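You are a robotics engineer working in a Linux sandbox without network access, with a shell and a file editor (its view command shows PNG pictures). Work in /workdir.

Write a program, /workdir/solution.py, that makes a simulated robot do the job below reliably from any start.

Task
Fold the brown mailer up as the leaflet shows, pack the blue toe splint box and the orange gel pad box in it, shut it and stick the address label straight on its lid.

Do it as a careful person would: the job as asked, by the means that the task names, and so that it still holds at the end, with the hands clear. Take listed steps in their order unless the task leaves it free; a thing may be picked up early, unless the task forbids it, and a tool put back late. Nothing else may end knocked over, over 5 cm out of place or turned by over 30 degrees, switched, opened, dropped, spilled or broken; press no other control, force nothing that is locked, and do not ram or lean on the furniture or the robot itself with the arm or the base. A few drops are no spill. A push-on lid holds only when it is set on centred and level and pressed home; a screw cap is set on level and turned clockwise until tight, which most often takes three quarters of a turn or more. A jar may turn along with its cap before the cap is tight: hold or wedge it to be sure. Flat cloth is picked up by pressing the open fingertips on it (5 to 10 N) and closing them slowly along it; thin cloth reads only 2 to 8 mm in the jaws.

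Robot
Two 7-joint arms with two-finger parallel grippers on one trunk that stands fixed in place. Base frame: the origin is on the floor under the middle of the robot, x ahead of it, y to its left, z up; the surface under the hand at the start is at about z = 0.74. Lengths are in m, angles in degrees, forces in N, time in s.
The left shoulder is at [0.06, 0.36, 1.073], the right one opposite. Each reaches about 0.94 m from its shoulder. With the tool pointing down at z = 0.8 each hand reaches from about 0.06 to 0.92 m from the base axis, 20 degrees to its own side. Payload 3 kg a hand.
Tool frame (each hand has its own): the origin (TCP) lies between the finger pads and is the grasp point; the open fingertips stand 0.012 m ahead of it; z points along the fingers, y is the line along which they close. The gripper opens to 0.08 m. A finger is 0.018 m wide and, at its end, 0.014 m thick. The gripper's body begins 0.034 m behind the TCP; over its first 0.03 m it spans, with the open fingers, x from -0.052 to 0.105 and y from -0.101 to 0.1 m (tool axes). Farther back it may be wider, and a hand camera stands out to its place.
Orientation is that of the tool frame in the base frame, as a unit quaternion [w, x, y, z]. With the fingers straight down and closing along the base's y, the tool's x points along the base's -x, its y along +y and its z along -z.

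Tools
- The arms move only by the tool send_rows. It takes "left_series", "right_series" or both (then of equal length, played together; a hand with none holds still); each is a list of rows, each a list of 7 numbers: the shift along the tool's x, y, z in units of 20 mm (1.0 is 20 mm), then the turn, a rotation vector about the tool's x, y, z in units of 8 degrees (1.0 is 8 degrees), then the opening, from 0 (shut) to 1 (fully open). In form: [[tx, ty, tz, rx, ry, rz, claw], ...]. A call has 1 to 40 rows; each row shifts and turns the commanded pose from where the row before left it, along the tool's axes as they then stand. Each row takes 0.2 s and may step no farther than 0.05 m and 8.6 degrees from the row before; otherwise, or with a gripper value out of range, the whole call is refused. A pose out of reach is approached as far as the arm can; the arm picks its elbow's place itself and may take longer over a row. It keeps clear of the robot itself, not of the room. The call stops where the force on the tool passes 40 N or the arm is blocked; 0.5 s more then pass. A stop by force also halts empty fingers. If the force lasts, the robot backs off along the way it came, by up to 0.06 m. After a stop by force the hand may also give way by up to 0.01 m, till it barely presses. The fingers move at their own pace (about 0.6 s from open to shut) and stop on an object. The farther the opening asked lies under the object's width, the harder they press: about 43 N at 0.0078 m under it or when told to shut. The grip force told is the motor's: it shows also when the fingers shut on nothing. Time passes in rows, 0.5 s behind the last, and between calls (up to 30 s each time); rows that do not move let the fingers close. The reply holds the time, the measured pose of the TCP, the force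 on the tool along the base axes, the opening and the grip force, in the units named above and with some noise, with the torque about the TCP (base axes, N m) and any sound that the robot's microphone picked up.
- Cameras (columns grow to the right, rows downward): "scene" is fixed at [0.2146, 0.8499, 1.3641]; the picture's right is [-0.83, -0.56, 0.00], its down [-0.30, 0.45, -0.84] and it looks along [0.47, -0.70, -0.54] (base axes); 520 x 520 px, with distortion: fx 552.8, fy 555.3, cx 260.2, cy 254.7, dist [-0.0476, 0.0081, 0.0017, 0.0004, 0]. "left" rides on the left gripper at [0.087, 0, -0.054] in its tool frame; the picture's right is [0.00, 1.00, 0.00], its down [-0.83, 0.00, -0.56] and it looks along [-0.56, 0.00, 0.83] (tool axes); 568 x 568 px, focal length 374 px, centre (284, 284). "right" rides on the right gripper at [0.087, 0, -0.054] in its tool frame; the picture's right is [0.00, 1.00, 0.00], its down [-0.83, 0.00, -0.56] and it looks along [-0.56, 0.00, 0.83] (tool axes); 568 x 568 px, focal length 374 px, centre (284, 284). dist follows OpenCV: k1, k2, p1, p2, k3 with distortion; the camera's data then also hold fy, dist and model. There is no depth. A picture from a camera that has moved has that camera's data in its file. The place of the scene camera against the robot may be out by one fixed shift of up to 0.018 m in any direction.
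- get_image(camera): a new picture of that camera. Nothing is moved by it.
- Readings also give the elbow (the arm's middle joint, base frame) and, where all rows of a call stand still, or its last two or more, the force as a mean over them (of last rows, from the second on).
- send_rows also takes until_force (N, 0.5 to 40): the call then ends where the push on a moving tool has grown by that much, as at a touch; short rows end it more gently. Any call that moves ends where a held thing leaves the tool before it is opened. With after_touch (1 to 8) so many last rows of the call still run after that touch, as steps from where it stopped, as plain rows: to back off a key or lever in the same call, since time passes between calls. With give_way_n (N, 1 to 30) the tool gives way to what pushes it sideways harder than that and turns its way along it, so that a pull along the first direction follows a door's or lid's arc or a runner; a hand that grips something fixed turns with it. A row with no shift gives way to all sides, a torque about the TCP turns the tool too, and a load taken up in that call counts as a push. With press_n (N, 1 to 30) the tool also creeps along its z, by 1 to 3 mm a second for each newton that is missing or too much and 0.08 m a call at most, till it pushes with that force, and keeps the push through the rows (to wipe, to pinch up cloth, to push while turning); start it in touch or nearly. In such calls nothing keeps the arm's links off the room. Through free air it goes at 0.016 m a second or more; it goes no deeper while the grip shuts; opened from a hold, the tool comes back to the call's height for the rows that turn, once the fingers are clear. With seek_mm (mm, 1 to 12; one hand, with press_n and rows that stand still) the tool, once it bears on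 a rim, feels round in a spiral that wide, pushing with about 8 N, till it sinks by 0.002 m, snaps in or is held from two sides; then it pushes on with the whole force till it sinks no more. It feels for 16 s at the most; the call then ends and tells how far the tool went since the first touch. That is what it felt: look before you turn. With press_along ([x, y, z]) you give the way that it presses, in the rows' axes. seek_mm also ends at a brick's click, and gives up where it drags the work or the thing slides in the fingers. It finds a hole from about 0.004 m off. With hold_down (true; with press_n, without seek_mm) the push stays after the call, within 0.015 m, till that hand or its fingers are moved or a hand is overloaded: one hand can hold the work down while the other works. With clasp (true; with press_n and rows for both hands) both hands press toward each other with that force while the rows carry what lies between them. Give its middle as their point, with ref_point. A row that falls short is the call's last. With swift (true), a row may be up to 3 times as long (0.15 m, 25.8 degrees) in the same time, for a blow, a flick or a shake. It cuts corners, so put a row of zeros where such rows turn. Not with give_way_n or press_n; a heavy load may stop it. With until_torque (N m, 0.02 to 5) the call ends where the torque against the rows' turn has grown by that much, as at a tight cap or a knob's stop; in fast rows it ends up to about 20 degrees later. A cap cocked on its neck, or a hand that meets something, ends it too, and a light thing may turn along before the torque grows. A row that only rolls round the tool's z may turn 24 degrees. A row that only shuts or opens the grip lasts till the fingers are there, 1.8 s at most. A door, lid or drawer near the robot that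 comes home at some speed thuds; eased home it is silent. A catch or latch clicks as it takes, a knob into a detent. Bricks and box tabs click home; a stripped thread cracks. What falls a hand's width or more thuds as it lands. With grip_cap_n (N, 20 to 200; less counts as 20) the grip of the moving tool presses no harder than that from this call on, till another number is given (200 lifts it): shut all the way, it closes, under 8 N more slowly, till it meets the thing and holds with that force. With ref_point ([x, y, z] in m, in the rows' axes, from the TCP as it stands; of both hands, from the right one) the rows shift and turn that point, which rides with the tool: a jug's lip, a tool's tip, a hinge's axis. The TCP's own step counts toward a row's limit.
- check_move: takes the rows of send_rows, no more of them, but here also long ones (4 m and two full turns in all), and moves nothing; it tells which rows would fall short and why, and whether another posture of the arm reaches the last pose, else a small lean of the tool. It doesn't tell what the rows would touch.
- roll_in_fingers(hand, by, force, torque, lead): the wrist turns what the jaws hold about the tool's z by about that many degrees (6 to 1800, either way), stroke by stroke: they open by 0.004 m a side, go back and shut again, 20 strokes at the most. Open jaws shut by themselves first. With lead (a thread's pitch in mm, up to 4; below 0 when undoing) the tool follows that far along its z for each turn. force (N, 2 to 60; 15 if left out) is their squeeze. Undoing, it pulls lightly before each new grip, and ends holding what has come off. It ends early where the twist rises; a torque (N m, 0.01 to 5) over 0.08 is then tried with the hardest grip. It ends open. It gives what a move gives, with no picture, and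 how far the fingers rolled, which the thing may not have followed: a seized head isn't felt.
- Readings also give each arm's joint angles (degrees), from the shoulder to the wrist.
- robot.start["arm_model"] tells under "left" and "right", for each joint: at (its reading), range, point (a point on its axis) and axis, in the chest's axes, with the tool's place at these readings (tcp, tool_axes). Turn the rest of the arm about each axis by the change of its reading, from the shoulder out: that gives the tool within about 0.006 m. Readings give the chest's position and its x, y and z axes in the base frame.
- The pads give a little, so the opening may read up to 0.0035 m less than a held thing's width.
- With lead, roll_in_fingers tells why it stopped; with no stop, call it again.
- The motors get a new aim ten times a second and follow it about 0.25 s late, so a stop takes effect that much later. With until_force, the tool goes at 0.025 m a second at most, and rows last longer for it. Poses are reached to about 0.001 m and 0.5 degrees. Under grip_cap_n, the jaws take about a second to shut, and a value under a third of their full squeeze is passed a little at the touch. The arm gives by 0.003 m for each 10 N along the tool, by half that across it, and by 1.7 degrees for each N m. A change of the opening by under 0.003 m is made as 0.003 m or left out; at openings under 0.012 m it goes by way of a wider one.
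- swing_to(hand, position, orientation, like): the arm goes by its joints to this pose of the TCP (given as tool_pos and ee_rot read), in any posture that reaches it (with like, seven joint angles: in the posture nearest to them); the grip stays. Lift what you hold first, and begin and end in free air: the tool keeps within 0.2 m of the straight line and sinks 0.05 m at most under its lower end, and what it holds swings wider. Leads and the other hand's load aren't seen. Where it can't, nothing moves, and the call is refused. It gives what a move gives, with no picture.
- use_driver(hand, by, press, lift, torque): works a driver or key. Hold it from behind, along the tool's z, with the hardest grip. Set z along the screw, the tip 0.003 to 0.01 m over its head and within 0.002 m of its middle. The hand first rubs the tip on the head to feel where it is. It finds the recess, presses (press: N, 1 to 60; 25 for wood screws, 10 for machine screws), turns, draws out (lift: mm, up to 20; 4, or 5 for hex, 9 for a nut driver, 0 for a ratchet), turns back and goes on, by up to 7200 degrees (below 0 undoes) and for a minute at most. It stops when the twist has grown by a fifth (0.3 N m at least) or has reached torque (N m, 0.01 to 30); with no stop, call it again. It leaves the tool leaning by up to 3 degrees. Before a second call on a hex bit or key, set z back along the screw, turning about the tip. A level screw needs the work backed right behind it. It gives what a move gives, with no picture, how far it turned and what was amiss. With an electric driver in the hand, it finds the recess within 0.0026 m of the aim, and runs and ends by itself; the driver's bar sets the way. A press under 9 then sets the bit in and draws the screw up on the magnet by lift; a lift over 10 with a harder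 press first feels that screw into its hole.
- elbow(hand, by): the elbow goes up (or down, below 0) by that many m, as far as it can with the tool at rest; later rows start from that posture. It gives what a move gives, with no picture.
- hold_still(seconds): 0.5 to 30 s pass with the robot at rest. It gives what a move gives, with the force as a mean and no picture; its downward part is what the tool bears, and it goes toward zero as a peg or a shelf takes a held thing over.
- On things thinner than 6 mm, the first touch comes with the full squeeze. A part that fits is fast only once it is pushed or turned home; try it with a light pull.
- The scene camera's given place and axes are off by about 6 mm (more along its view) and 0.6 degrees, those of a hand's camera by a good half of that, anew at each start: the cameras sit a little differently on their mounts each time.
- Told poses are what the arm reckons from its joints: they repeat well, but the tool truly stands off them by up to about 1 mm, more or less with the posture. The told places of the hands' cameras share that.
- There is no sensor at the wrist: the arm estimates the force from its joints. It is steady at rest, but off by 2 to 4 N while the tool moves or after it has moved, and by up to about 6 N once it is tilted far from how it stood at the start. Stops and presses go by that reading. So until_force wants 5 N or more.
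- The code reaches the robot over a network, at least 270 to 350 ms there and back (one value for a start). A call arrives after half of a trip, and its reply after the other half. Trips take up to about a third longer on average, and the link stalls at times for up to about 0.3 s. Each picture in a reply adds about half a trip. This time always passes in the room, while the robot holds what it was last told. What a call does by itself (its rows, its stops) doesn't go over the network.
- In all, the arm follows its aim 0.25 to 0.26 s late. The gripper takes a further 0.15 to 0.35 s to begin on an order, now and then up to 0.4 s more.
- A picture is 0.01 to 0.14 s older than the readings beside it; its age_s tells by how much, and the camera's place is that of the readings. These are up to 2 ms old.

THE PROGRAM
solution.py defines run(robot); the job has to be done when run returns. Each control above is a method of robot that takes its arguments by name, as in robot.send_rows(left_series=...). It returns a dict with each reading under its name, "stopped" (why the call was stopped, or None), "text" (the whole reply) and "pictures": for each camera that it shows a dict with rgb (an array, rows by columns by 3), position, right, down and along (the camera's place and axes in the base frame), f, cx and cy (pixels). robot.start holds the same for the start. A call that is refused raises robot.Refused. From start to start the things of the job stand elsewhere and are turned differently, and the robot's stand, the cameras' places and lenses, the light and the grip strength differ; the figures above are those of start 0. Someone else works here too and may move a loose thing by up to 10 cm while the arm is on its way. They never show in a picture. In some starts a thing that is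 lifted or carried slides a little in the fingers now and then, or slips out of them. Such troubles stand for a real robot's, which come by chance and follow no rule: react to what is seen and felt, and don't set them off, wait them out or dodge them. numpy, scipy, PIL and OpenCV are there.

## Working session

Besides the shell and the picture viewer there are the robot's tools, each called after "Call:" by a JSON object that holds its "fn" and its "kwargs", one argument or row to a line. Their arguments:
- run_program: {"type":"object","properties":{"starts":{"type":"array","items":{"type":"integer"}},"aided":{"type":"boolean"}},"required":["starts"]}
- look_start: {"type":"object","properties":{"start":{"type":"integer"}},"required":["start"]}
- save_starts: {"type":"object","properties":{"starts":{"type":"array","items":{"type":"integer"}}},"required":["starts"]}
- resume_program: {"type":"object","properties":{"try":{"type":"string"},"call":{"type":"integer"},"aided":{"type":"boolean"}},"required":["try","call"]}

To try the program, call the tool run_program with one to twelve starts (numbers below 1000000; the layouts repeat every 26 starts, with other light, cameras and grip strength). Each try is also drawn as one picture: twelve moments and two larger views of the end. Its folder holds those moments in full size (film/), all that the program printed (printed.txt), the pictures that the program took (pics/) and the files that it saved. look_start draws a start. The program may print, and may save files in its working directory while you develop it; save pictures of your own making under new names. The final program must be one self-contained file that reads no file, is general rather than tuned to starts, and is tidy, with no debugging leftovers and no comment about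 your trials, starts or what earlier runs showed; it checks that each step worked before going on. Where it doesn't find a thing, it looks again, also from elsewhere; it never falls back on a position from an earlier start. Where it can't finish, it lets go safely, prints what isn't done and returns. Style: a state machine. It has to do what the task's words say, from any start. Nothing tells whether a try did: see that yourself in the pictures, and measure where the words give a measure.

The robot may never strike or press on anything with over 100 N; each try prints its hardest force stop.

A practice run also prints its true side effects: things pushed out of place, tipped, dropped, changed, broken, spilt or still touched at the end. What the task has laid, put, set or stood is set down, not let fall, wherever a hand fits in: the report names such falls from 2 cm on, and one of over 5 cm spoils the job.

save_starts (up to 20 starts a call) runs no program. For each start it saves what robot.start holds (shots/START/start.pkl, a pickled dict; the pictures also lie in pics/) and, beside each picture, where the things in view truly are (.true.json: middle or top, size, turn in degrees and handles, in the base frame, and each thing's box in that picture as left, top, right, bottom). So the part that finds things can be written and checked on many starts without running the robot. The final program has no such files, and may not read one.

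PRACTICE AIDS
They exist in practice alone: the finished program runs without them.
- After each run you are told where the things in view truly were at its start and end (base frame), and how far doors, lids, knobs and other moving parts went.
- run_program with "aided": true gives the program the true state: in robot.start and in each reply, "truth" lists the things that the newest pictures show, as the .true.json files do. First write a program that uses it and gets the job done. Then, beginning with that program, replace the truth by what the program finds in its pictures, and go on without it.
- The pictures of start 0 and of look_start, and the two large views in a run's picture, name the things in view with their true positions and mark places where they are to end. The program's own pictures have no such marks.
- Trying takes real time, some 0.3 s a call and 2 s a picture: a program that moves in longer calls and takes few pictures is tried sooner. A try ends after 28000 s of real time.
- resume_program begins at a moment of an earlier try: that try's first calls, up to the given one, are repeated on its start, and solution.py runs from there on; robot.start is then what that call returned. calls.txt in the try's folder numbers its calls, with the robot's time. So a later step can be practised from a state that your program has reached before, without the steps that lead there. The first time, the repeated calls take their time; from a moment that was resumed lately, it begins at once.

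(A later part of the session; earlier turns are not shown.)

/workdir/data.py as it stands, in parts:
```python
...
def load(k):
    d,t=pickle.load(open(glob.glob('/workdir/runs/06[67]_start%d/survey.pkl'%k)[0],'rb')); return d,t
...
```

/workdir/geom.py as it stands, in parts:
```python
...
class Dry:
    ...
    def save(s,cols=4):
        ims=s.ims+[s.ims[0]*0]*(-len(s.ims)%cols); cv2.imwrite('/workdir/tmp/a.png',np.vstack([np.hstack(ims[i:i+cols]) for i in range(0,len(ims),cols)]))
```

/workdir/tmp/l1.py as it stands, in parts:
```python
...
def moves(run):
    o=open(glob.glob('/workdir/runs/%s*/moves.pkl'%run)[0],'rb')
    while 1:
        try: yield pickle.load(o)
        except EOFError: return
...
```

View /workdir/tmp/a.png

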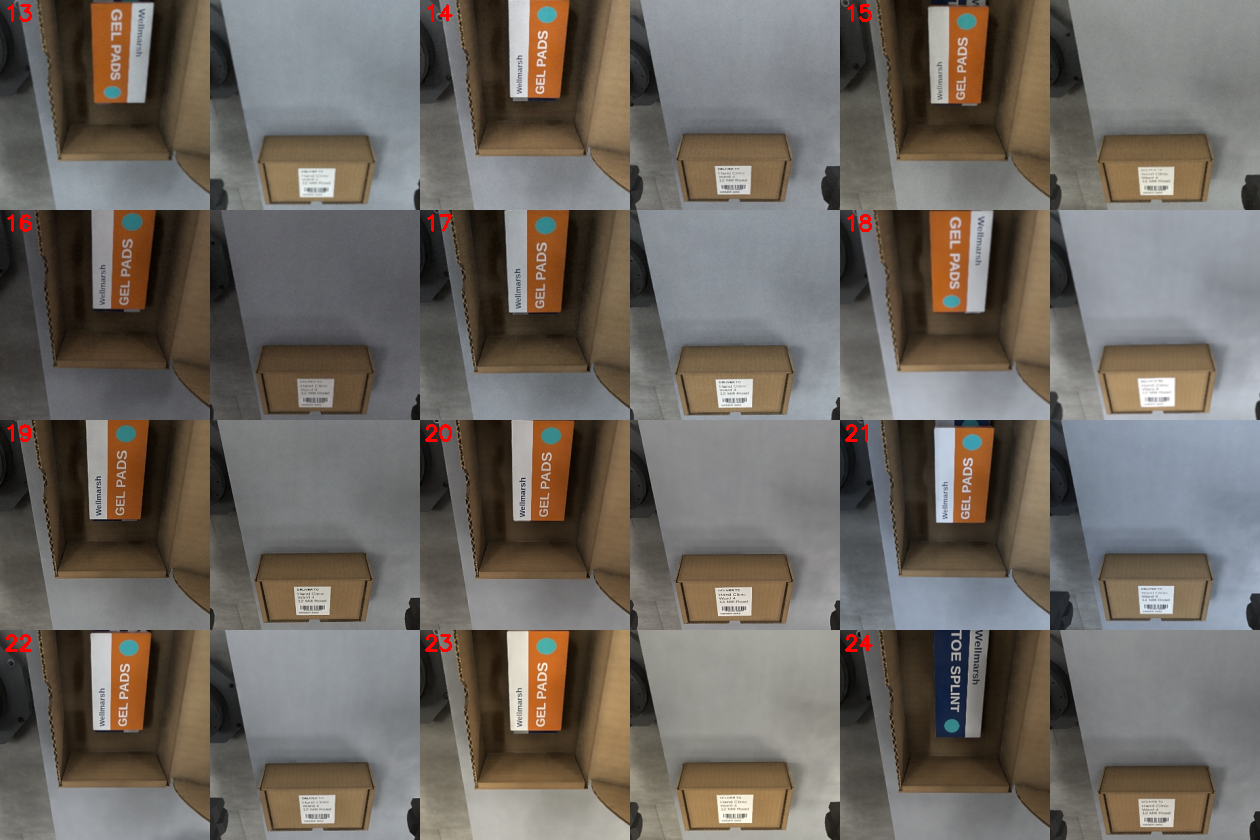

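```bash
cd /workdir; python3 - <<'EOF'
import glob,json,numpy as np,cv2
from PIL import Image
L=sorted(glob.glob('runs/091_start24/pics/*_left.json'))[-9:-1]
T=[]
for f in L:
    j=json.load(open(f)); print(f[-13:],j['position'])
    t=cv2.resize(np.array(Image.open(f[:-4]+'png').convert('RGB')),(300,300),interpolation=cv2.INTER_AREA); cv2.putText(t,f[-13:-10],(4,20),0,.7,(255,0,0),2); T.append(t)
Image.fromarray(np.vstack([np.hstack(T[:4]),np.hstack(T[4:])])).save('tmp/a.png')
EOF
```

```text
417_left.json [0.676, 0.4157, 0.9232]
420_left.json [0.6757, 0.4162, 0.8467]
431_left.json [0.4831, 0.1566, 1.0029]
437_left.json [0.5422, 0.4056, 1.075]
446_left.json [0.5263, 0.4565, 1.0755]
450_left.json [0.5262, 0.4566, 1.0755]
469_left.json [0.5269, 0.4575, 1.075]
481_left.json [0.5263, 0.2444, 1.075]
```

View /workdir/tmp/a.png

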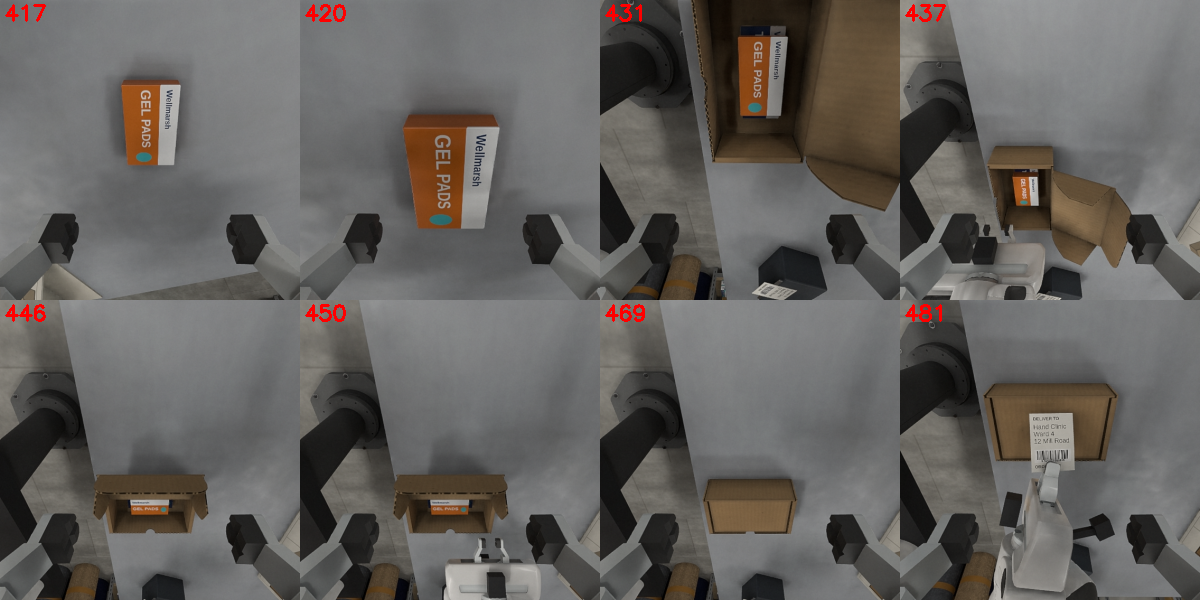

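```bash
cd /workdir; cat rs.py; python3 rs.py - "tries=4,until='FRONT_WALL'"; cat solution.py
```

```text
import sys,glob,re,os
os.system('cat /workdir/src/*.py > /workdir/prog.py')
extra=sys.argv[3] if len(sys.argv)>3 else 'tries=2'
if sys.argv[1]=='-': res=None; extra=sys.argv[2] if len(sys.argv)>2 else 'tries=2'
else:
    res=(sys.argv[1],sys.argv[2])
    for d in sorted(d for r in sys.argv[1].split(',') for d in glob.glob('/workdir/runs/%s*'%r)):
      for n in sys.argv[2].split(','):
        m=re.search(r'== %s t([\d.]+)'%n,open(d+'/log.txt').read())
        if not m: continue
        t=float(m.group(1)); c=min((l.split() for l in open(d+'/calls.txt')),key=lambda l:abs(float(l[1])-t)); print(os.path.basename(d),n,'call',c,t)
open('/workdir/solution.py','w').write("import sys; sys.path.insert(0,'/workdir')\nimport dev\ndef run(robot): dev.run(robot,resume=%r,%s)\n"%(res,extra))
import sys; sys.path.insert(0,'/workdir')
import dev
def run(robot): dev.run(robot,resume=None,tries=4,until='FRONT_WALL')
```

Call:
{"fn": "run_program", "kwargs": {
  "starts": [13,14],
  "aided": true
}}

```text
start 13: the program ran to its end; ended at 398 s after 183 calls; force stops 1, the hardest at 40 N; side effects: none; picture: runs/092_start13/film.png
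truly, at the start (base frame, m): brown mailer middle [0.634, -0.123, 0.741], turned 43.0 degrees; blue toe splint box middle [0.528, 0.401, 0.749], turned 87.0 degrees; brown mailer inside top [0.631, -0.12, 0.743], turned 43.0 degrees; orange gel pad box middle [0.533, 0.207, 0.748], turned -133.0 degrees; address label middle [0.625, -0.446, 0.815], turned -66.0 degrees; brown mailer right lid wing middle [0.593, 0.075, 0.741], turned to 0.0 degrees (shut 90.0, open 0.0); brown mailer right back ear middle [0.66, 0.017, 0.741], turned to 0.0 degrees (shut 90.0, open 0.0); brown mailer tuck flap middle [0.462, 0.064, 0.741], turned to -0.0 degrees (shut 90.0, open 0.0); brown mailer lid middle [0.517, 0.004, 0.741], turned to -0.0 degrees (shut 90.0, open 0.0); brown mailer left front ear middle [0.607, -0.264, 0.741], turned to -0.0 degrees (shut 90.0, open 0.0); brown mailer left outer wall middle [0.542, -0.207, 0.741], turned to -0.0 degrees (shut 90.0, open 0.0); brown mailer left wall top middle [0.517, -0.23, 0.741], turned to 0.0 degrees (shut 90.0, open 0.0); brown mailer left inner wall middle [0.493, -0.253, 0.741], turned to 0.0 degrees (shut 90.0, open 0.0); label feeder middle [0.664, -0.429, 0.777], turned -66.0 degrees; brown mailer front wall middle [0.692, -0.187, 0.741], turned to 0.0 degrees (shut 90.0, open 0.0); brown mailer right inner wall middle [0.774, 0.006, 0.741], turned to 0.0 degrees (shut 90.0, open 0.0)
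truly, at the end (base frame, m): brown mailer middle [0.43, 0.097, 0.741], turned -2.0 degrees; blue toe splint box middle [0.534, 0.481, 0.749], turned 180.0 degrees; brown mailer inside top [0.43, 0.1, 0.743], turned -2.0 degrees; orange gel pad box middle [0.697, 0.422, 0.748], turned -133.0 degrees; address label middle [0.625, -0.446, 0.815], turned -66.0 degrees; brown mailer tuck flap middle [0.437, 0.26, 0.878], turned to 50.9 degrees (shut 90.0, open 0.0); brown mailer right lid wing middle [0.517, 0.192, 0.847], turned to 87.3 degrees (shut 90.0, open 0.0); brown mailer lid middle [0.435, 0.206, 0.827], turned to -60.1 degrees (shut 90.0, open 0.0); brown mailer left lid wing middle [0.351, 0.2, 0.847], turned to 86.7 degrees (shut 90.0, open 0.0); brown mailer front wall middle [0.426, 0.01, 0.742], turned to 0.0 degrees (shut 90.0, open 0.0); brown mailer right front ear middle [0.541, 0.006, 0.742], turned to 0.1 degrees (shut 90.0, open 0.0); brown mailer right back ear middle [0.542, 0.166, 0.77], turned to -41.0 degrees (shut 90.0, open 0.0); brown mailer back wall middle [0.433, 0.155, 0.772], turned to 86.7 degrees (shut 90.0, open 0.0); brown mailer right outer wall middle [0.554, 0.091, 0.742], turned to 0.0 degrees (shut 90.0, open 0.0); brown mailer left front ear middle [0.312, 0.016, 0.742], turned to 0.0 degrees (shut 90.0, open 0.0); brown mailer right wall top middle [0.588, 0.09, 0.742], turned to 0.2 degrees (shut 90.0, open 0.0)
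truly, parts that move: brown mailer right lid wing turns from 90 (shut) to 0 (open) degrees: 0 at the start, 0 to 149.4 on the way, 87.3 at the end; brown mailer right back ear turns from 90 (shut) to 0 (open) degrees: 0 at the start, -72.1 to 0.1 on the way, -41 at the end; brown mailer tuck flap turns from 90 (shut) to 0 (open) degrees: -0 at the start, -0 to 161.5 on the way, 50.9 at the end; brown mailer lid turns from 90 (shut) to 0 (open) degrees: -0 at the start, -114.3 to 4.5 on the way, -60.1 at the end; brown mailer left front ear turns from 90 (shut) to 0 (open) degrees: -0 at the start, -0 to -0 on the way, 0 at the end; brown mailer left outer wall turns from 90 (shut) to 0 (open) degrees: -0 at the start, -0.3 to -0 on the way, -0.3 at the end; brown mailer left wall top turns from 90 (shut) to 0 (open) degrees: 0 at the start, 0 to 0.2 on the way, 0.2 at the end; brown mailer left inner wall turns from 90 (shut) to 0 (open) degrees: 0 at the start, 0 to 0 on the way, 0 at the end
Could not crease the wings of the lid: a hand was stopped: stopped in row 35 (right hand): the force on the tool passed its limit at 40 N (.
Could not crease the wings of the lid: the mailer is not in sight.

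start 14: the program ran to its end; ended at 334 s after 151 calls; force stops 0; side effects: none; picture: runs/092_start14/film.png
truly, at the start (base frame, m): brown mailer middle [0.569, 0.002, 0.741], turned 39.0 degrees; blue toe splint box middle [0.514, 0.421, 0.749], turned 146.0 degrees; brown mailer inside top [0.567, 0.005, 0.743], turned 39.0 degrees; orange gel pad box middle [0.68, 0.488, 0.748], turned -155.0 degrees; address label middle [0.5, -0.233, 0.815], turned -85.0 degrees; label feeder middle [0.543, -0.23, 0.777], turned -85.0 degrees; brown mailer front wall middle [0.624, -0.066, 0.741], turned to 0.0 degrees (shut 90.0, open 0.0); brown mailer left front ear middle [0.534, -0.137, 0.741], turned to -0.0 degrees (shut 90.0, open 0.0); brown mailer right lid wing middle [0.542, 0.202, 0.741], turned to 0.0 degrees (shut 90.0, open 0.0); brown mailer tuck flap middle [0.41, 0.2, 0.741], turned to -0.0 degrees (shut 90.0, open 0.0); brown mailer right back ear middle [0.605, 0.14, 0.741], turned to 0.0 degrees (shut 90.0, open 0.0); brown mailer lid middle [0.461, 0.136, 0.741], turned to -0.0 degrees (shut 90.0, open 0.0); brown mailer right front ear middle [0.713, 0.007, 0.741], turned to -0.0 degrees (shut 90.0, open 0.0); brown mailer left outer wall middle [0.473, -0.076, 0.741], turned to -0.0 degrees (shut 90.0, open 0.0); brown mailer left wall top middle [0.446, -0.097, 0.741], turned to 0.0 degrees (shut 90.0, open 0.0); brown mailer left inner wall middle [0.42, -0.118, 0.741], turned to 0.0 degrees (shut 90.0, open 0.0)
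truly, at the end (base frame, m): brown mailer middle [0.433, 0.145, 0.741], turned -2.0 degrees; blue toe splint box middle [0.515, 0.527, 0.749], turned 180.0 degrees; brown mailer inside top [0.433, 0.149, 0.743], turned -2.0 degrees; orange gel pad box middle [0.68, 0.488, 0.748], turned -155.0 degrees; address label middle [0.5, -0.233, 0.815], turned -85.0 degrees; brown mailer tuck flap middle [0.438, 0.31, 0.878], turned to 51.1 degrees (shut 90.0, open 0.0); brown mailer right lid wing middle [0.519, 0.243, 0.847], turned to 87.5 degrees (shut 90.0, open 0.0); brown mailer lid middle [0.437, 0.255, 0.827], turned to -59.0 degrees (shut 90.0, open 0.0); brown mailer left lid wing middle [0.354, 0.248, 0.847], turned to 88.4 degrees (shut 90.0, open 0.0); brown mailer front wall middle [0.43, 0.058, 0.742], turned to 0.0 degrees (shut 90.0, open 0.0); brown mailer right front ear middle [0.545, 0.055, 0.742], turned to 0.1 degrees (shut 90.0, open 0.0); label feeder middle [0.543, -0.23, 0.777], turned -85.0 degrees; brown mailer right back ear middle [0.545, 0.216, 0.769], turned to -39.1 degrees (shut 90.0, open 0.0); brown mailer back wall middle [0.435, 0.204, 0.772], turned to 85.6 degrees (shut 90.0, open 0.0); brown mailer right outer wall middle [0.557, 0.141, 0.742], turned to -0.0 degrees (shut 90.0, open 0.0); brown mailer left front ear middle [0.315, 0.063, 0.742], turned to 0.0 degrees (shut 90.0, open 0.0)
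truly, parts that move: brown mailer front wall turns from 90 (shut) to 0 (open) degrees: 0 at the start, 0 to 0 on the way, 0 at the end; brown mailer left front ear turns from 90 (shut) to 0 (open) degrees: -0 at the start, -0 to -0 on the way, 0 at the end; brown mailer right lid wing turns from 90 (shut) to 0 (open) degrees: 0 at the start, 0 to 150.7 on the way, 87.5 at the end; brown mailer tuck flap turns from 90 (shut) to 0 (open) degrees: -0 at the start, -0 to 161.1 on the way, 51.1 at the end; brown mailer right back ear turns from 90 (shut) to 0 (open) degrees: 0 at the start, -69.1 to 0.1 on the way, -39.1 at the end; brown mailer lid turns from 90 (shut) to 0 (open) degrees: -0 at the start, -113.4 to 3.9 on the way, -59 at the end; brown mailer right front ear turns from 90 (shut) to 0 (open) degrees: -0 at the start, -0 to 0.1 on the way, 0.1 at the end; brown mailer left outer wall turns from 90 (shut) to 0 (open) degrees: -0 at the start, -0.3 to -0 on the way, -0.3 at the end
```

```bash
cd /workdir; cat runs/092_start13/log.txt | cut -c1-260 | sed -n 1,60p; grep -n -B8 -A14 "passed its limit" runs/092_start13/trace.txt | cut -c1-200 | head -70
```

```text
== SURVEY t0.0 real 0 
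  20 good l1,l3 q0.92/0.92 0.2s blue e(1.8 -1.0 0.1)
  20 good l1,l3 q0.89 0.0s orange e(0.3 -1.2 -1.2)
  20 feeder r2,r4 q0.43/0.43 0.1s (667 -426 -66.8)
== CLEAR t20.2 real 30 edge 0.401 left 0.596 lane 0.10
  25 good l9 q0.95 0.0s blue e(1.1 -1.1 0.1)
  49 good l11 q0.93 0.1s blue e(1.3 0.1 0.0)
  54 good l12 q1.00 0.1s orange e(-0.0 -1.3 -0.5)
  78 good l14 q1.00 0.1s orange e(0.8 -0.9 -0.4)
== WINGS t77.9 real 103 
  86 track l15 q0.99 0.1s (633 -125 42.3) e(-0.7 -2.4 -0.7)
  95 TEXT stopped in row 35 (right hand): the force on the tool passed its limit at 40 N (the readings are from after the stop); the commanded pose is now the measured one
95 PRINT Could not crease the wings of the lid: a hand was stopped: stopped in row 35 (right hand): the force on the tool passed its limit at 40 N (.
== WINGS1 t101.7 real 154 
  106 track l16,r17 q0.09/0.11 0.5s NONE
  115 track l16,r17,l18,r19,l20,r21 q0.05/0.11 1.3s NONE
115 PRINT Could not crease the wings of the lid: the mailer is not in sight.
== WINGS2 t115.4 real 173 
  127 track l22,r23 q0.10/0.13 0.5s NONE
  137 track l22,r23,l24,r25,l26,r27 q0.07/0.99 1.3s (573 89 87.8) e(1.1 -0.3 -0.2)
  148 track r28 q0.99 0.1s (573 89 87.7) e(0.6 -0.3 -0.3)
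  152 track r29 q0.99 0.1s (558 100 90.6) e(-0.1 -1.1 -0.4)
  164 track l30 q0.97 0.1s (558 100 90.7) e(0.2 -1.2 -0.3)
  195 track l31,r32 q0.99 0.2s (559 100 90.8) e(0.8 -1.2 -0.2) Rwing 87/88
  203 track r33 q1.00 0.1s (559 100 90.7) e(0.7 -1.2 -0.3)
  234 track l34,r35 q0.99 0.2s (559 100 90.6) e(0.2 -1.0 -0.4) Lwing 86/87
== TUCK t233.9 real 358 
  241 track r36 q0.98 0.1s (559 100 90.6) e(0.3 -1.1 -0.4)
  255 track r37 q0.97 0.1s (439 104 2.4) e(-0.1 -0.3 -0.6)
  268 track r38 q0.86 0.1s (434 99 -0.0) e(-0.3 -1.0 -0.0)
  283 track l39 q0.96 0.1s (433 100 -0.1) e(-0.8 -0.4 -0.1)
  319 track l40,r41 q0.97 0.2s (429 98 -2.8) e(-0.2 -0.6 0.2) tuck 98/97
== BACK_WALL t318.8 real 535 
  328 track l42 q0.97 0.1s (428 99 -2.9) e(-0.7 -0.5 0.1)
  397 track l43,r44 q0.99 0.4s (430 96 -2.6) e(0.2 -0.8 -0.6) tuck 47/51 back 87/87 lid -61/-60
== FRONT_WALL t397.0 real 744 
END t397.0 real 744 front=0 back=87 lid=-60 tuck=51 Rfear=0 Rbear=-41 Rwing=87 Router=0 Rtop=0 Rinner=0 Lfear=0 Lbear=-41 Lwing=87 Louter=-0 Ltop=0 Linner=0
36-  77.9  L4 (414 361 120) F(1 -2 -4) g79.5
37-##   78 good l14 q1.00 0.1s orange e(0.8 -0.9 -0.4)
38-## == WINGS t77.9 real 103 
39-  83.5  L19 (206 414 268) F(1 -1 -2) g79.5 J-7,-14,12,142,4,52,-88 R19 (-124 -0 9) F(2 -1 -0) g80.1 J11,29,5,134,-8,17,-19
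40-  85.5  R6 (-124 -0 3) F(-5 0 17) g80.1
41-  86.5  R1 (-124 -0 3) F(-6 1 20) g80.1
42-##   86 track l15 q0.99 0.1s (633 -125 42.3) e(-0.7 -2.4 -0.7)
43-  95.1  R35 (8 119 3) F(2 -2 -1) g80.1 J17,40,15,113,-21,29,-44 M(572 89 88 t0)
44:##   95 TEXT stopped in row 35 (right hand): the force on the tool passed its limit at 40 N (the readings are from after the stop); the commanded pose is now the measured one
45:## 95 PRINT Could not crease the wings of the lid: a hand was stopped: stopped in row 35 (right hand): the force on the tool passed its limit at 40 N (.
46-  97.6  R1 (9 120 3) F(2 -2 -1) g80.1
47-  99.5  R5 (9 120 63) F(1 1 -1) g80.1
48- 101.7  R7 (9 119 200) F(0 -1 -2) g80.1 J10,18,24,115,-10,49,-52
49-## == WINGS1 t101.7 real 154 
50- 103.8  L0 (148 212 270) F(1 1 -2) g79.5 J22,9,1,114,0,57,-67
51- 105.7  R0 (-148 -113 270) F(1 -1 0) g80.1 J3,2,2,123,0,54,-84
52-##   106 track l16,r17 q0.09/0.11 0.5s NONE
53- 111.2  L12 (186 523 270) F(2 -1 -4) g79.5 J2,-30,-6,156,-4,54,-1 R12 (-185 118 269) F(1 -0 -1) g80.1 J10,-22,19,148,8,53,23
54- 115.4  L8 (283 409 270) F(0 -2 -3) g79.5 J-4,-4,3,130,-0,53,59 R8 (-40 55 271) F(3 -2 -0) g80.1 J3,6,24,119,-3,56,89
55-##   115 track l16,r17,l18,r19,l20,r21 q0.05/0.11 1.3s NONE
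56-## 115 PRINT Could not crease the wings of the lid: the mailer is not in sight.
57-## == WINGS2 t115.4 real 173 
58- 121.6  L0 (148 212 271) F(1 0 -1) g79.5 J21,9,2,114,-0,57,-67
59- 127.4  R0 (-148 -113 270) F(1 -0 -1) g80.1 J-0,2,6,123,-0,55,-84
```

```bash
cd /workdir; awk '/== BACK_WALL/{p=1} p' runs/092_start14/trace.txt | cut -c1-200 | head -40
```

```text
## == BACK_WALL t252.8 real 419 
 256.6  R0 (25 -4 120) F(2 -2 1) g80.0 J32,28,20,121,27,15,-65
 258.8  R6 (25 -5 12) F(1 -1 0) g80.0 J31,43,22,116,26,4,-69
 260.9  R6 (25 -4 7) F(-3 -5 18) g80.0 M(432 149 -2 t0)
 261.9  R1 (25 -4 7) F(-2 -5 19) g80.0
 262.9  R1 (25 -4 7) F(-3 -5 22) g80.0
##   263 track l28 q1.00 0.1s (432 148 -2.2) e(-0.1 -0.5 -0.2)
 267.1  L0 (-0 227 120) F(1 -1 -1) g79.7 J-5,-4,2,160,0,25,-4
 268.8  L2 (-0 227 71) F(0 0 0) g41.6 R2 (26 -4 7) F(-2 -4 21) g80.0 M(433 149 -2 t0)
 270.7  L5 (1 226 21) F(-0 -1 0) g41.6 J-2,16,0,157,3,6,-6 R5 (26 -4 7) F(-3 -4 22) g80.0
 272.7  L3 (0 228 21) F(-2 5 0) g2.9 R3 (26 -4 7) F(-2 -5 22) g80.0 tuck=91
 281.6  L40 (1 173 152) F(-1 1 0) g2.9 J24,-8,-27,157,39,40,-37 R40 (26 -3 7) F(-1 -3 21) g80.0 back=49 lid=4 tuck=10
 284.3  L9 (1 230 80) F(-0 5 2) g2.9 J19,16,-36,146,62,61,-71 R9 (26 -3 7) F(-1 -3 22) g80.0 back=23 lid=-1 tuck=25
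 286.1  R5 (25 -26 11) F(3 0 1) g80.0 M(431 148 -2 t0)
 288.0  R5 (25 -26 7) F(-2 -3 20) g80.0
 289.1  L1 (0 228 80) F(-2 14 6) g2.9 R1 (25 -26 7) F(-2 -5 19) g80.0 M(432 147 -2 t0)
 290.1  L1 (1 226 78) F(-2 18 7) g2.9 R1 (26 -28 7) F(-1 -9 19) g80.0 tuck=28 M(432 145 -2 t0)
 291.2  L1 (1 224 78) F(-2 22 9) g2.9 R1 (27 -30 7) F(-0 -12 19) g80.0 lid=-3 M(433 144 -2 t0)
 292.2  L1 (2 223 76) F(-3 23 9) g2.9 R1 (28 -30 7) F(1 -14 18) g80.0 back=28 lid=-12 tuck=32 M(434 142 -2 t0)
 293.2  L1 (2 210 72) F(1 9 2) g2.9 R1 (28 -30 7) F(-0 -14 19) g80.0 back=52 lid=-48 tuck=43
 295.7  L8 (1 186 108) F(-1 9 2) g2.9 J31,0,-33,156,47,34,-45 R8 (28 -29 7) F(2 -12 17) g80.0 back=68 lid=-51 tuck=50
 301.3  L24 (1 86 122) F(-6 17 15) g2.9 R24 (28 -29 7) F(2 -10 17) g80.0 back=152 lid=-109 tuck=25 Rbear=-42 Lbear=-42 M(434 143 -2 t0)
 317.1 wait L0 (1 81 119) F(-2 7 6) g2.9 R0 (28 -28 7) F(2 -8 17) g80.0 back=158 lid=-113 tuck=21 Rbear=-69 Lbear=-69
 321.6  L18 (0 160 131) F(1 -2 0) g2.9 J29,-7,-24,160,21,27,-16 R18 (27 -27 7) F(2 -6 18) g80.0 back=86 lid=-58 tuck=51 Rbear=-39 M(433 145 -2 t0)
 323.0  L1 (0 160 131) F(-0 -1 0) g35.8 R1 (27 -27 7) F(2 -5 17) g80.0
 324.3  L2 (0 171 180) F(0 0 -2) g35.8 R2 (27 -27 7) F(3 -6 17) g80.0
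 325.5  R2 (25 -26 19) F(1 -1 0) g80.0
 327.8  L5 (0 171 179) F(0 1 -2) g80.0 R5 (24 -26 121) F(1 1 -0) g80.0 J28,26,22,124,27,14,-66 Lbear=-39
 331.0  L0 (39 271 270) F(-0 -0 -1) g80.0 J-9,-18,1,146,0,52,-98
 333.0  R0 (55 -168 271) F(1 0 -2) g80.0 J30,2,9,124,-0,54,-51
##   333 track l29,r30 q0.99 0.4s (433 145 -1.9) e(-0.3 -0.2 0.1) tuck 48/51 back 86/86 lid -60/-59
## == FRONT_WALL t333.0 real 636 
## END t333.0 real 636 front=0 back=86 lid=-59 tuck=51 Rfear=0 Rbear=-39 Rwing=88 Router=-0 Rtop=0 Rinner=0 Lfear=0 Lbear=-39 Lwing=88 Louter=-0 Ltop=0 Linner=-0
```

```bash
cd /workdir; cat > tmp/dr.py <<'EOF'
import glob,pickle,numpy as np
np.set_printoptions(precision=1,suppress=True,linewidth=200)
rows=[]
for f in sorted(glob.glob('runs/08[35]*/moves.pkl'))+sorted(glob.glob('runs/092*/moves.pkl')):
    o=open(f,'rb'); prev=None
    while True:
        try: name,kw,r=pickle.load(o)
        except Exception: break
        if name=='send_rows' and prev and len([k for k in kw if 'series' in k])==1:
            h=[k for k in kw if 'series' in k][0].split('_')[0]; S=np.array(kw[h+'_series'])
            p0,p1=np.array(prev[h+'_tool_pos']),np.array(r[h+'_tool_pos'])
            if p0[2]<0.758 and prev[h+'_force'][2]>12 and abs(S[:,2].sum())<0.05 and r[h+'_opening']>0.07 and len(S)>1:
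                rows.append((r['stopped'] is not None,f.split('/')[1],r['time'],h,len(S),np.linalg.norm(p1-p0)*1000,S[:,5].sum()*8,np.array(prev[h+'_force']),np.array(r[h+'_force']),(p1[2]-p0[2])*1000,p0[:2]*1000,p1[:2]*1000,np.array(r[h+'_joint angles'])))
        prev=r
F=np.array([np.linalg.norm(r[8]) for r in rows]); print(len(rows),np.percentile(F,[0,10,50,90,99,100]))
for r in sorted(rows,key=lambda r:(-r[0],-np.linalg.norm(r[8])))[:14]: print(r[0],r[1],'%.0f'%r[2],r[3],r[4],'%.0fmm %.0fdeg'%r[5:7],*r[7:9],'dz %.1f'%r[9],r[10].round(),r[11].round(),r[12].round())
EOF
python3 tmp/dr.py; grep -h -B1 "passed its limit" runs/08[3-9]*/trace.txt | cut -c1-150 | grep -v "^--" | grep -v PRINT | head -40; ls runs/092_start13/pics | grep scene
```

```text
173 [ 2.4 15.5 18.2 21.4 23.9 24.7]
True 092_start13 95 right 35 178mm -51deg [-5.  -3.8 19.8] [ 2.3 -0.2 -1. ] dz 0.3 [ 542. -208.] [560. -31.] [ 17.  40.  15. 113. -21.  29. -44.]
True 083_start1 52 left 40 97mm 76deg [-5.1  2.7 20. ] [ 1.6 -1.6  0.7] dz 0.2 [609. 242.] [643. 151.] [ 14.  42.   6. 109.  -8.  30.   6.]
False 083_start5 136 left 4 15mm 6deg [-4.4  1.9 21.2] [-9.9  1.7 22.6] dz 0.0 [543. 226.] [557. 223.] [ -8.  33.  19. 130. -30.  21. -53.]
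False 083_start9 211 left 11 45mm 21deg [ 3.9  4.8 17.3] [ 6.2  4.8 22.6] dz 0.0 [588. 136.] [561. 100.] [   3.   38.   22.  120.  -32.   26. -136.]
False 083_start12 80 right 28 123mm -47deg [-8.9 -3.6 22.5] [ 4.6 -6.4 22.5] dz 0.0 [690. -73.] [617.  25.] [  12.   53.   26.   93.  -33.   41. -116.]
False 085_start26 60 left 24 157mm -11deg [-7.6  0.  21.5] [ 9.5  2.3 21.7] dz 0.0 [718. 236.] [561. 224.] [ 14.  31.   1. 131.  -2.  18. -73.]
False 085_start30 110 left 16 82mm -30deg [ 2.8 -6.8 19.8] [ 6.5 -6.5 21.4] dz -0.2 [682. 113.] [646. 187.] [ 37.  43. -20. 110.  27.  31.  75.]
False 085_start38 216 left 11 44mm 21deg [ 3.1  6.  20.1] [ 6.7  4.9 21.6] dz 0.0 [586. 137.] [560. 101.] [   3.   38.   22.  121.  -32.   26. -136.]
False 083_start0 60 left 24 158mm -10deg [-9.3  2.5 19.7] [ 8.4  0.3 20.8] dz -0.2 [717. 237.] [560. 224.] [ 14.  31.   1. 131.  -2.  18. -73.]
False 083_start9 106 left 4 24mm -1deg [-5.1  1.4 21.2] [10.1  1.1 19.9] dz -0.2 [584. 221.] [561. 223.] [ 15.  31.   0. 131.   0.  18. -75.]
False 085_start36 110 left 40 185mm -75deg [-10.8   3.1  22.5] [ 5.2 -5.6 20.9] dz 0.1 [713.  77.] [637. 246.] [ -5.  39.  15. 116. -21.  27. -72.]
False 083_start5 127 left 27 78mm 51deg [-7.7  0.6 21.4] [-6.9  3.  20.6] dz 0.2 [481. 218.] [559. 223.] [ -8.  33.  19. 130. -30.  21. -56.]
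False 085_start28 84 left 3 17mm 6deg [ 6.6  3.3 20.3] [ 7.1  2.9 20.5] dz -0.2 [577. -19.] [561. -25.] [ 17.  46.  21. 105. -27.  34. -40.]
False 085_start36 112 left 6 33mm -11deg [ 5.2 -5.6 20.9] [ 7.8 -3.6 20.1] dz -0.2 [637. 246.] [609. 264.] [ -5.  36.  13. 123. -18.  23. -63.]
 927.7  L14 (1 21 67) F(2 0 -1) g0.0 R14 (3 -20 83) F(-0 2 -2) g19.2
##   928 TEXT stopped in row 4 (left hand): the force on the tool passed its limit at 40 N (the readings are from after the stop); the commanded pose 
  51.5  L40 (-126 97 4) F(-1 2 1) g79.9 J14,42,6,109,-8,30,6 M(529 192 161 t0)
##   52 TEXT stopped in row 22 (left hand): the force on the tool passed its limit at 40 N (the readings are from after the stop); the commanded pose 
 685.2 wait Rtop=70 Rinner=110 M(532 101 -104 t0)
##   685 TEXT stopped (right hand): the force on the tool passed its limit at 45 N (the readings are from after the stop); the commanded pose is now t
 985.4 wait lid=91 tuck=88 M(525 98 0 t0)
##   985 TEXT stopped (left hand): the force on the tool passed its limit at 40 N (the readings are from after the stop); the commanded pose is now th
 286.5  L40 (-1 207 97) F(-1 1 -1) g2.6 J13,1,-8,159,-15,22,18 R40 (27 -25 8) F(-2 -3 6) g79.9 front=4 back=16 lid=7 tuck=69 M(434 114 -2 t4)
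##   286 TEXT stopped in row 9 (right hand): the force on the tool passed its limit at 40 N (the readings are from after the stop); the commanded pose
 344.8  L25 (5 185 120) F(0 -1 0) g2.6 J72,-6,-67,157,36,28,-29 R25 (29 -30 7) F(-1 -1 4) g79.9 back=39 lid=1 tuck=29 M(439 102 -2 t0)
##   345 TEXT stopped in row 4 (left hand): the force on the tool passed its limit at 40 N (the readings are from after the stop); the commanded pose 
 932.6  L4 (-222 34 60) F(-1 0 0) g76.7 J9,19,7,139,-6,22,5
##   933 TEXT stopped in row 4 (left hand): the force on the tool passed its limit at 101 N (the readings are from after the stop); the commanded pose
000_scene.json
000_scene.png
062_scene.json
062_scene.png
```

```bash
cd /workdir; ls runs/092_start13/pics | grep -E "^06[2-4].*png"; python3 -c "
from PIL import Image
ims=[Image.open('runs/092_start13/pics/'+n).convert('RGB').resize((460,460)) for n in ('062_scene.png','063_left.png','064_right.png')]
W=Image.new('RGB',(1380,460))
for k,im in enumerate(ims): W.paste(im,(k*460,0))
W.save('tmp/a.png')"; python3 - <<'EOF'
import pickle,numpy as np
o=open('/workdir/runs/092_start13/moves.pkl','rb')
while True:
    name,kw,r=pickle.load(o)
    if r.get('stopped') and 'limit' in r['stopped']: print(r['text'][:900]); print(np.round(kw['right_series'][-6:],3), len(kw['right_series'])); break
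EOF
```

```text
062_scene.png
063_left.png
064_right.png
time: 95.1
left_tool_pos: [0.5065, 0.3206, 1.0201]
left_ee_rot: [0.002, 0.707, 0.708, 0.001]
left_force: [1.7, -2.0, -1.8]
left_moment: [0.11, 0.32, 0.14]
left_opening: 0.0795
left_grasp_force: 0.1
left_joint angles: [-6.6, -13.8, 11.5, 141.7, 3.6, 51.5, -87.6]
left_elbow: [0.0648, 0.3441, 1.399]
right_tool_pos: [0.5598, -0.0307, 0.7551]
right_ee_rot: [0.0, 0.716, -0.698, 0.0]
right_force: [2.3, -0.2, -1.0]
right_moment: [0.0, 0.19, 0.03]
right_opening: 0.0801
right_grasp_force: 0.1
right_joint angles: [17.1, 40.5, 15.3, 113.3, -21.0, 28.8, -44.1]
right_elbow: [0.308, -0.2609, 1.2618]
right joints allow a turn about the tool's z of: [210.0, -190.0]
chest position: [-0.0001, 0.0, 1.0729]
chest axes: [[1.0, 0.0001, 0.0], [-0.0001, 1.0, 0.0], [0.0, 0.0, 1.0]]
stops so far: 1, the hardest at 40 N
stopped in row 35 (right hand): the force on the tool passed its limit at 40 N (the readings are
[[-0.308  0.012  0.     0.     0.    -0.18   0.975]
 [-0.311  0.005  0.     0.     0.    -0.18   0.975]
 [-0.315 -0.002  0.     0.     0.    -0.18   0.975]
 [-0.318 -0.008  0.     0.     0.    -0.18   0.975]
 [-0.322 -0.015  0.     0.     0.    -0.18   0.975]
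 [-0.448 -0.03   0.     0.     0.    -0.18   0.975]] 35
```

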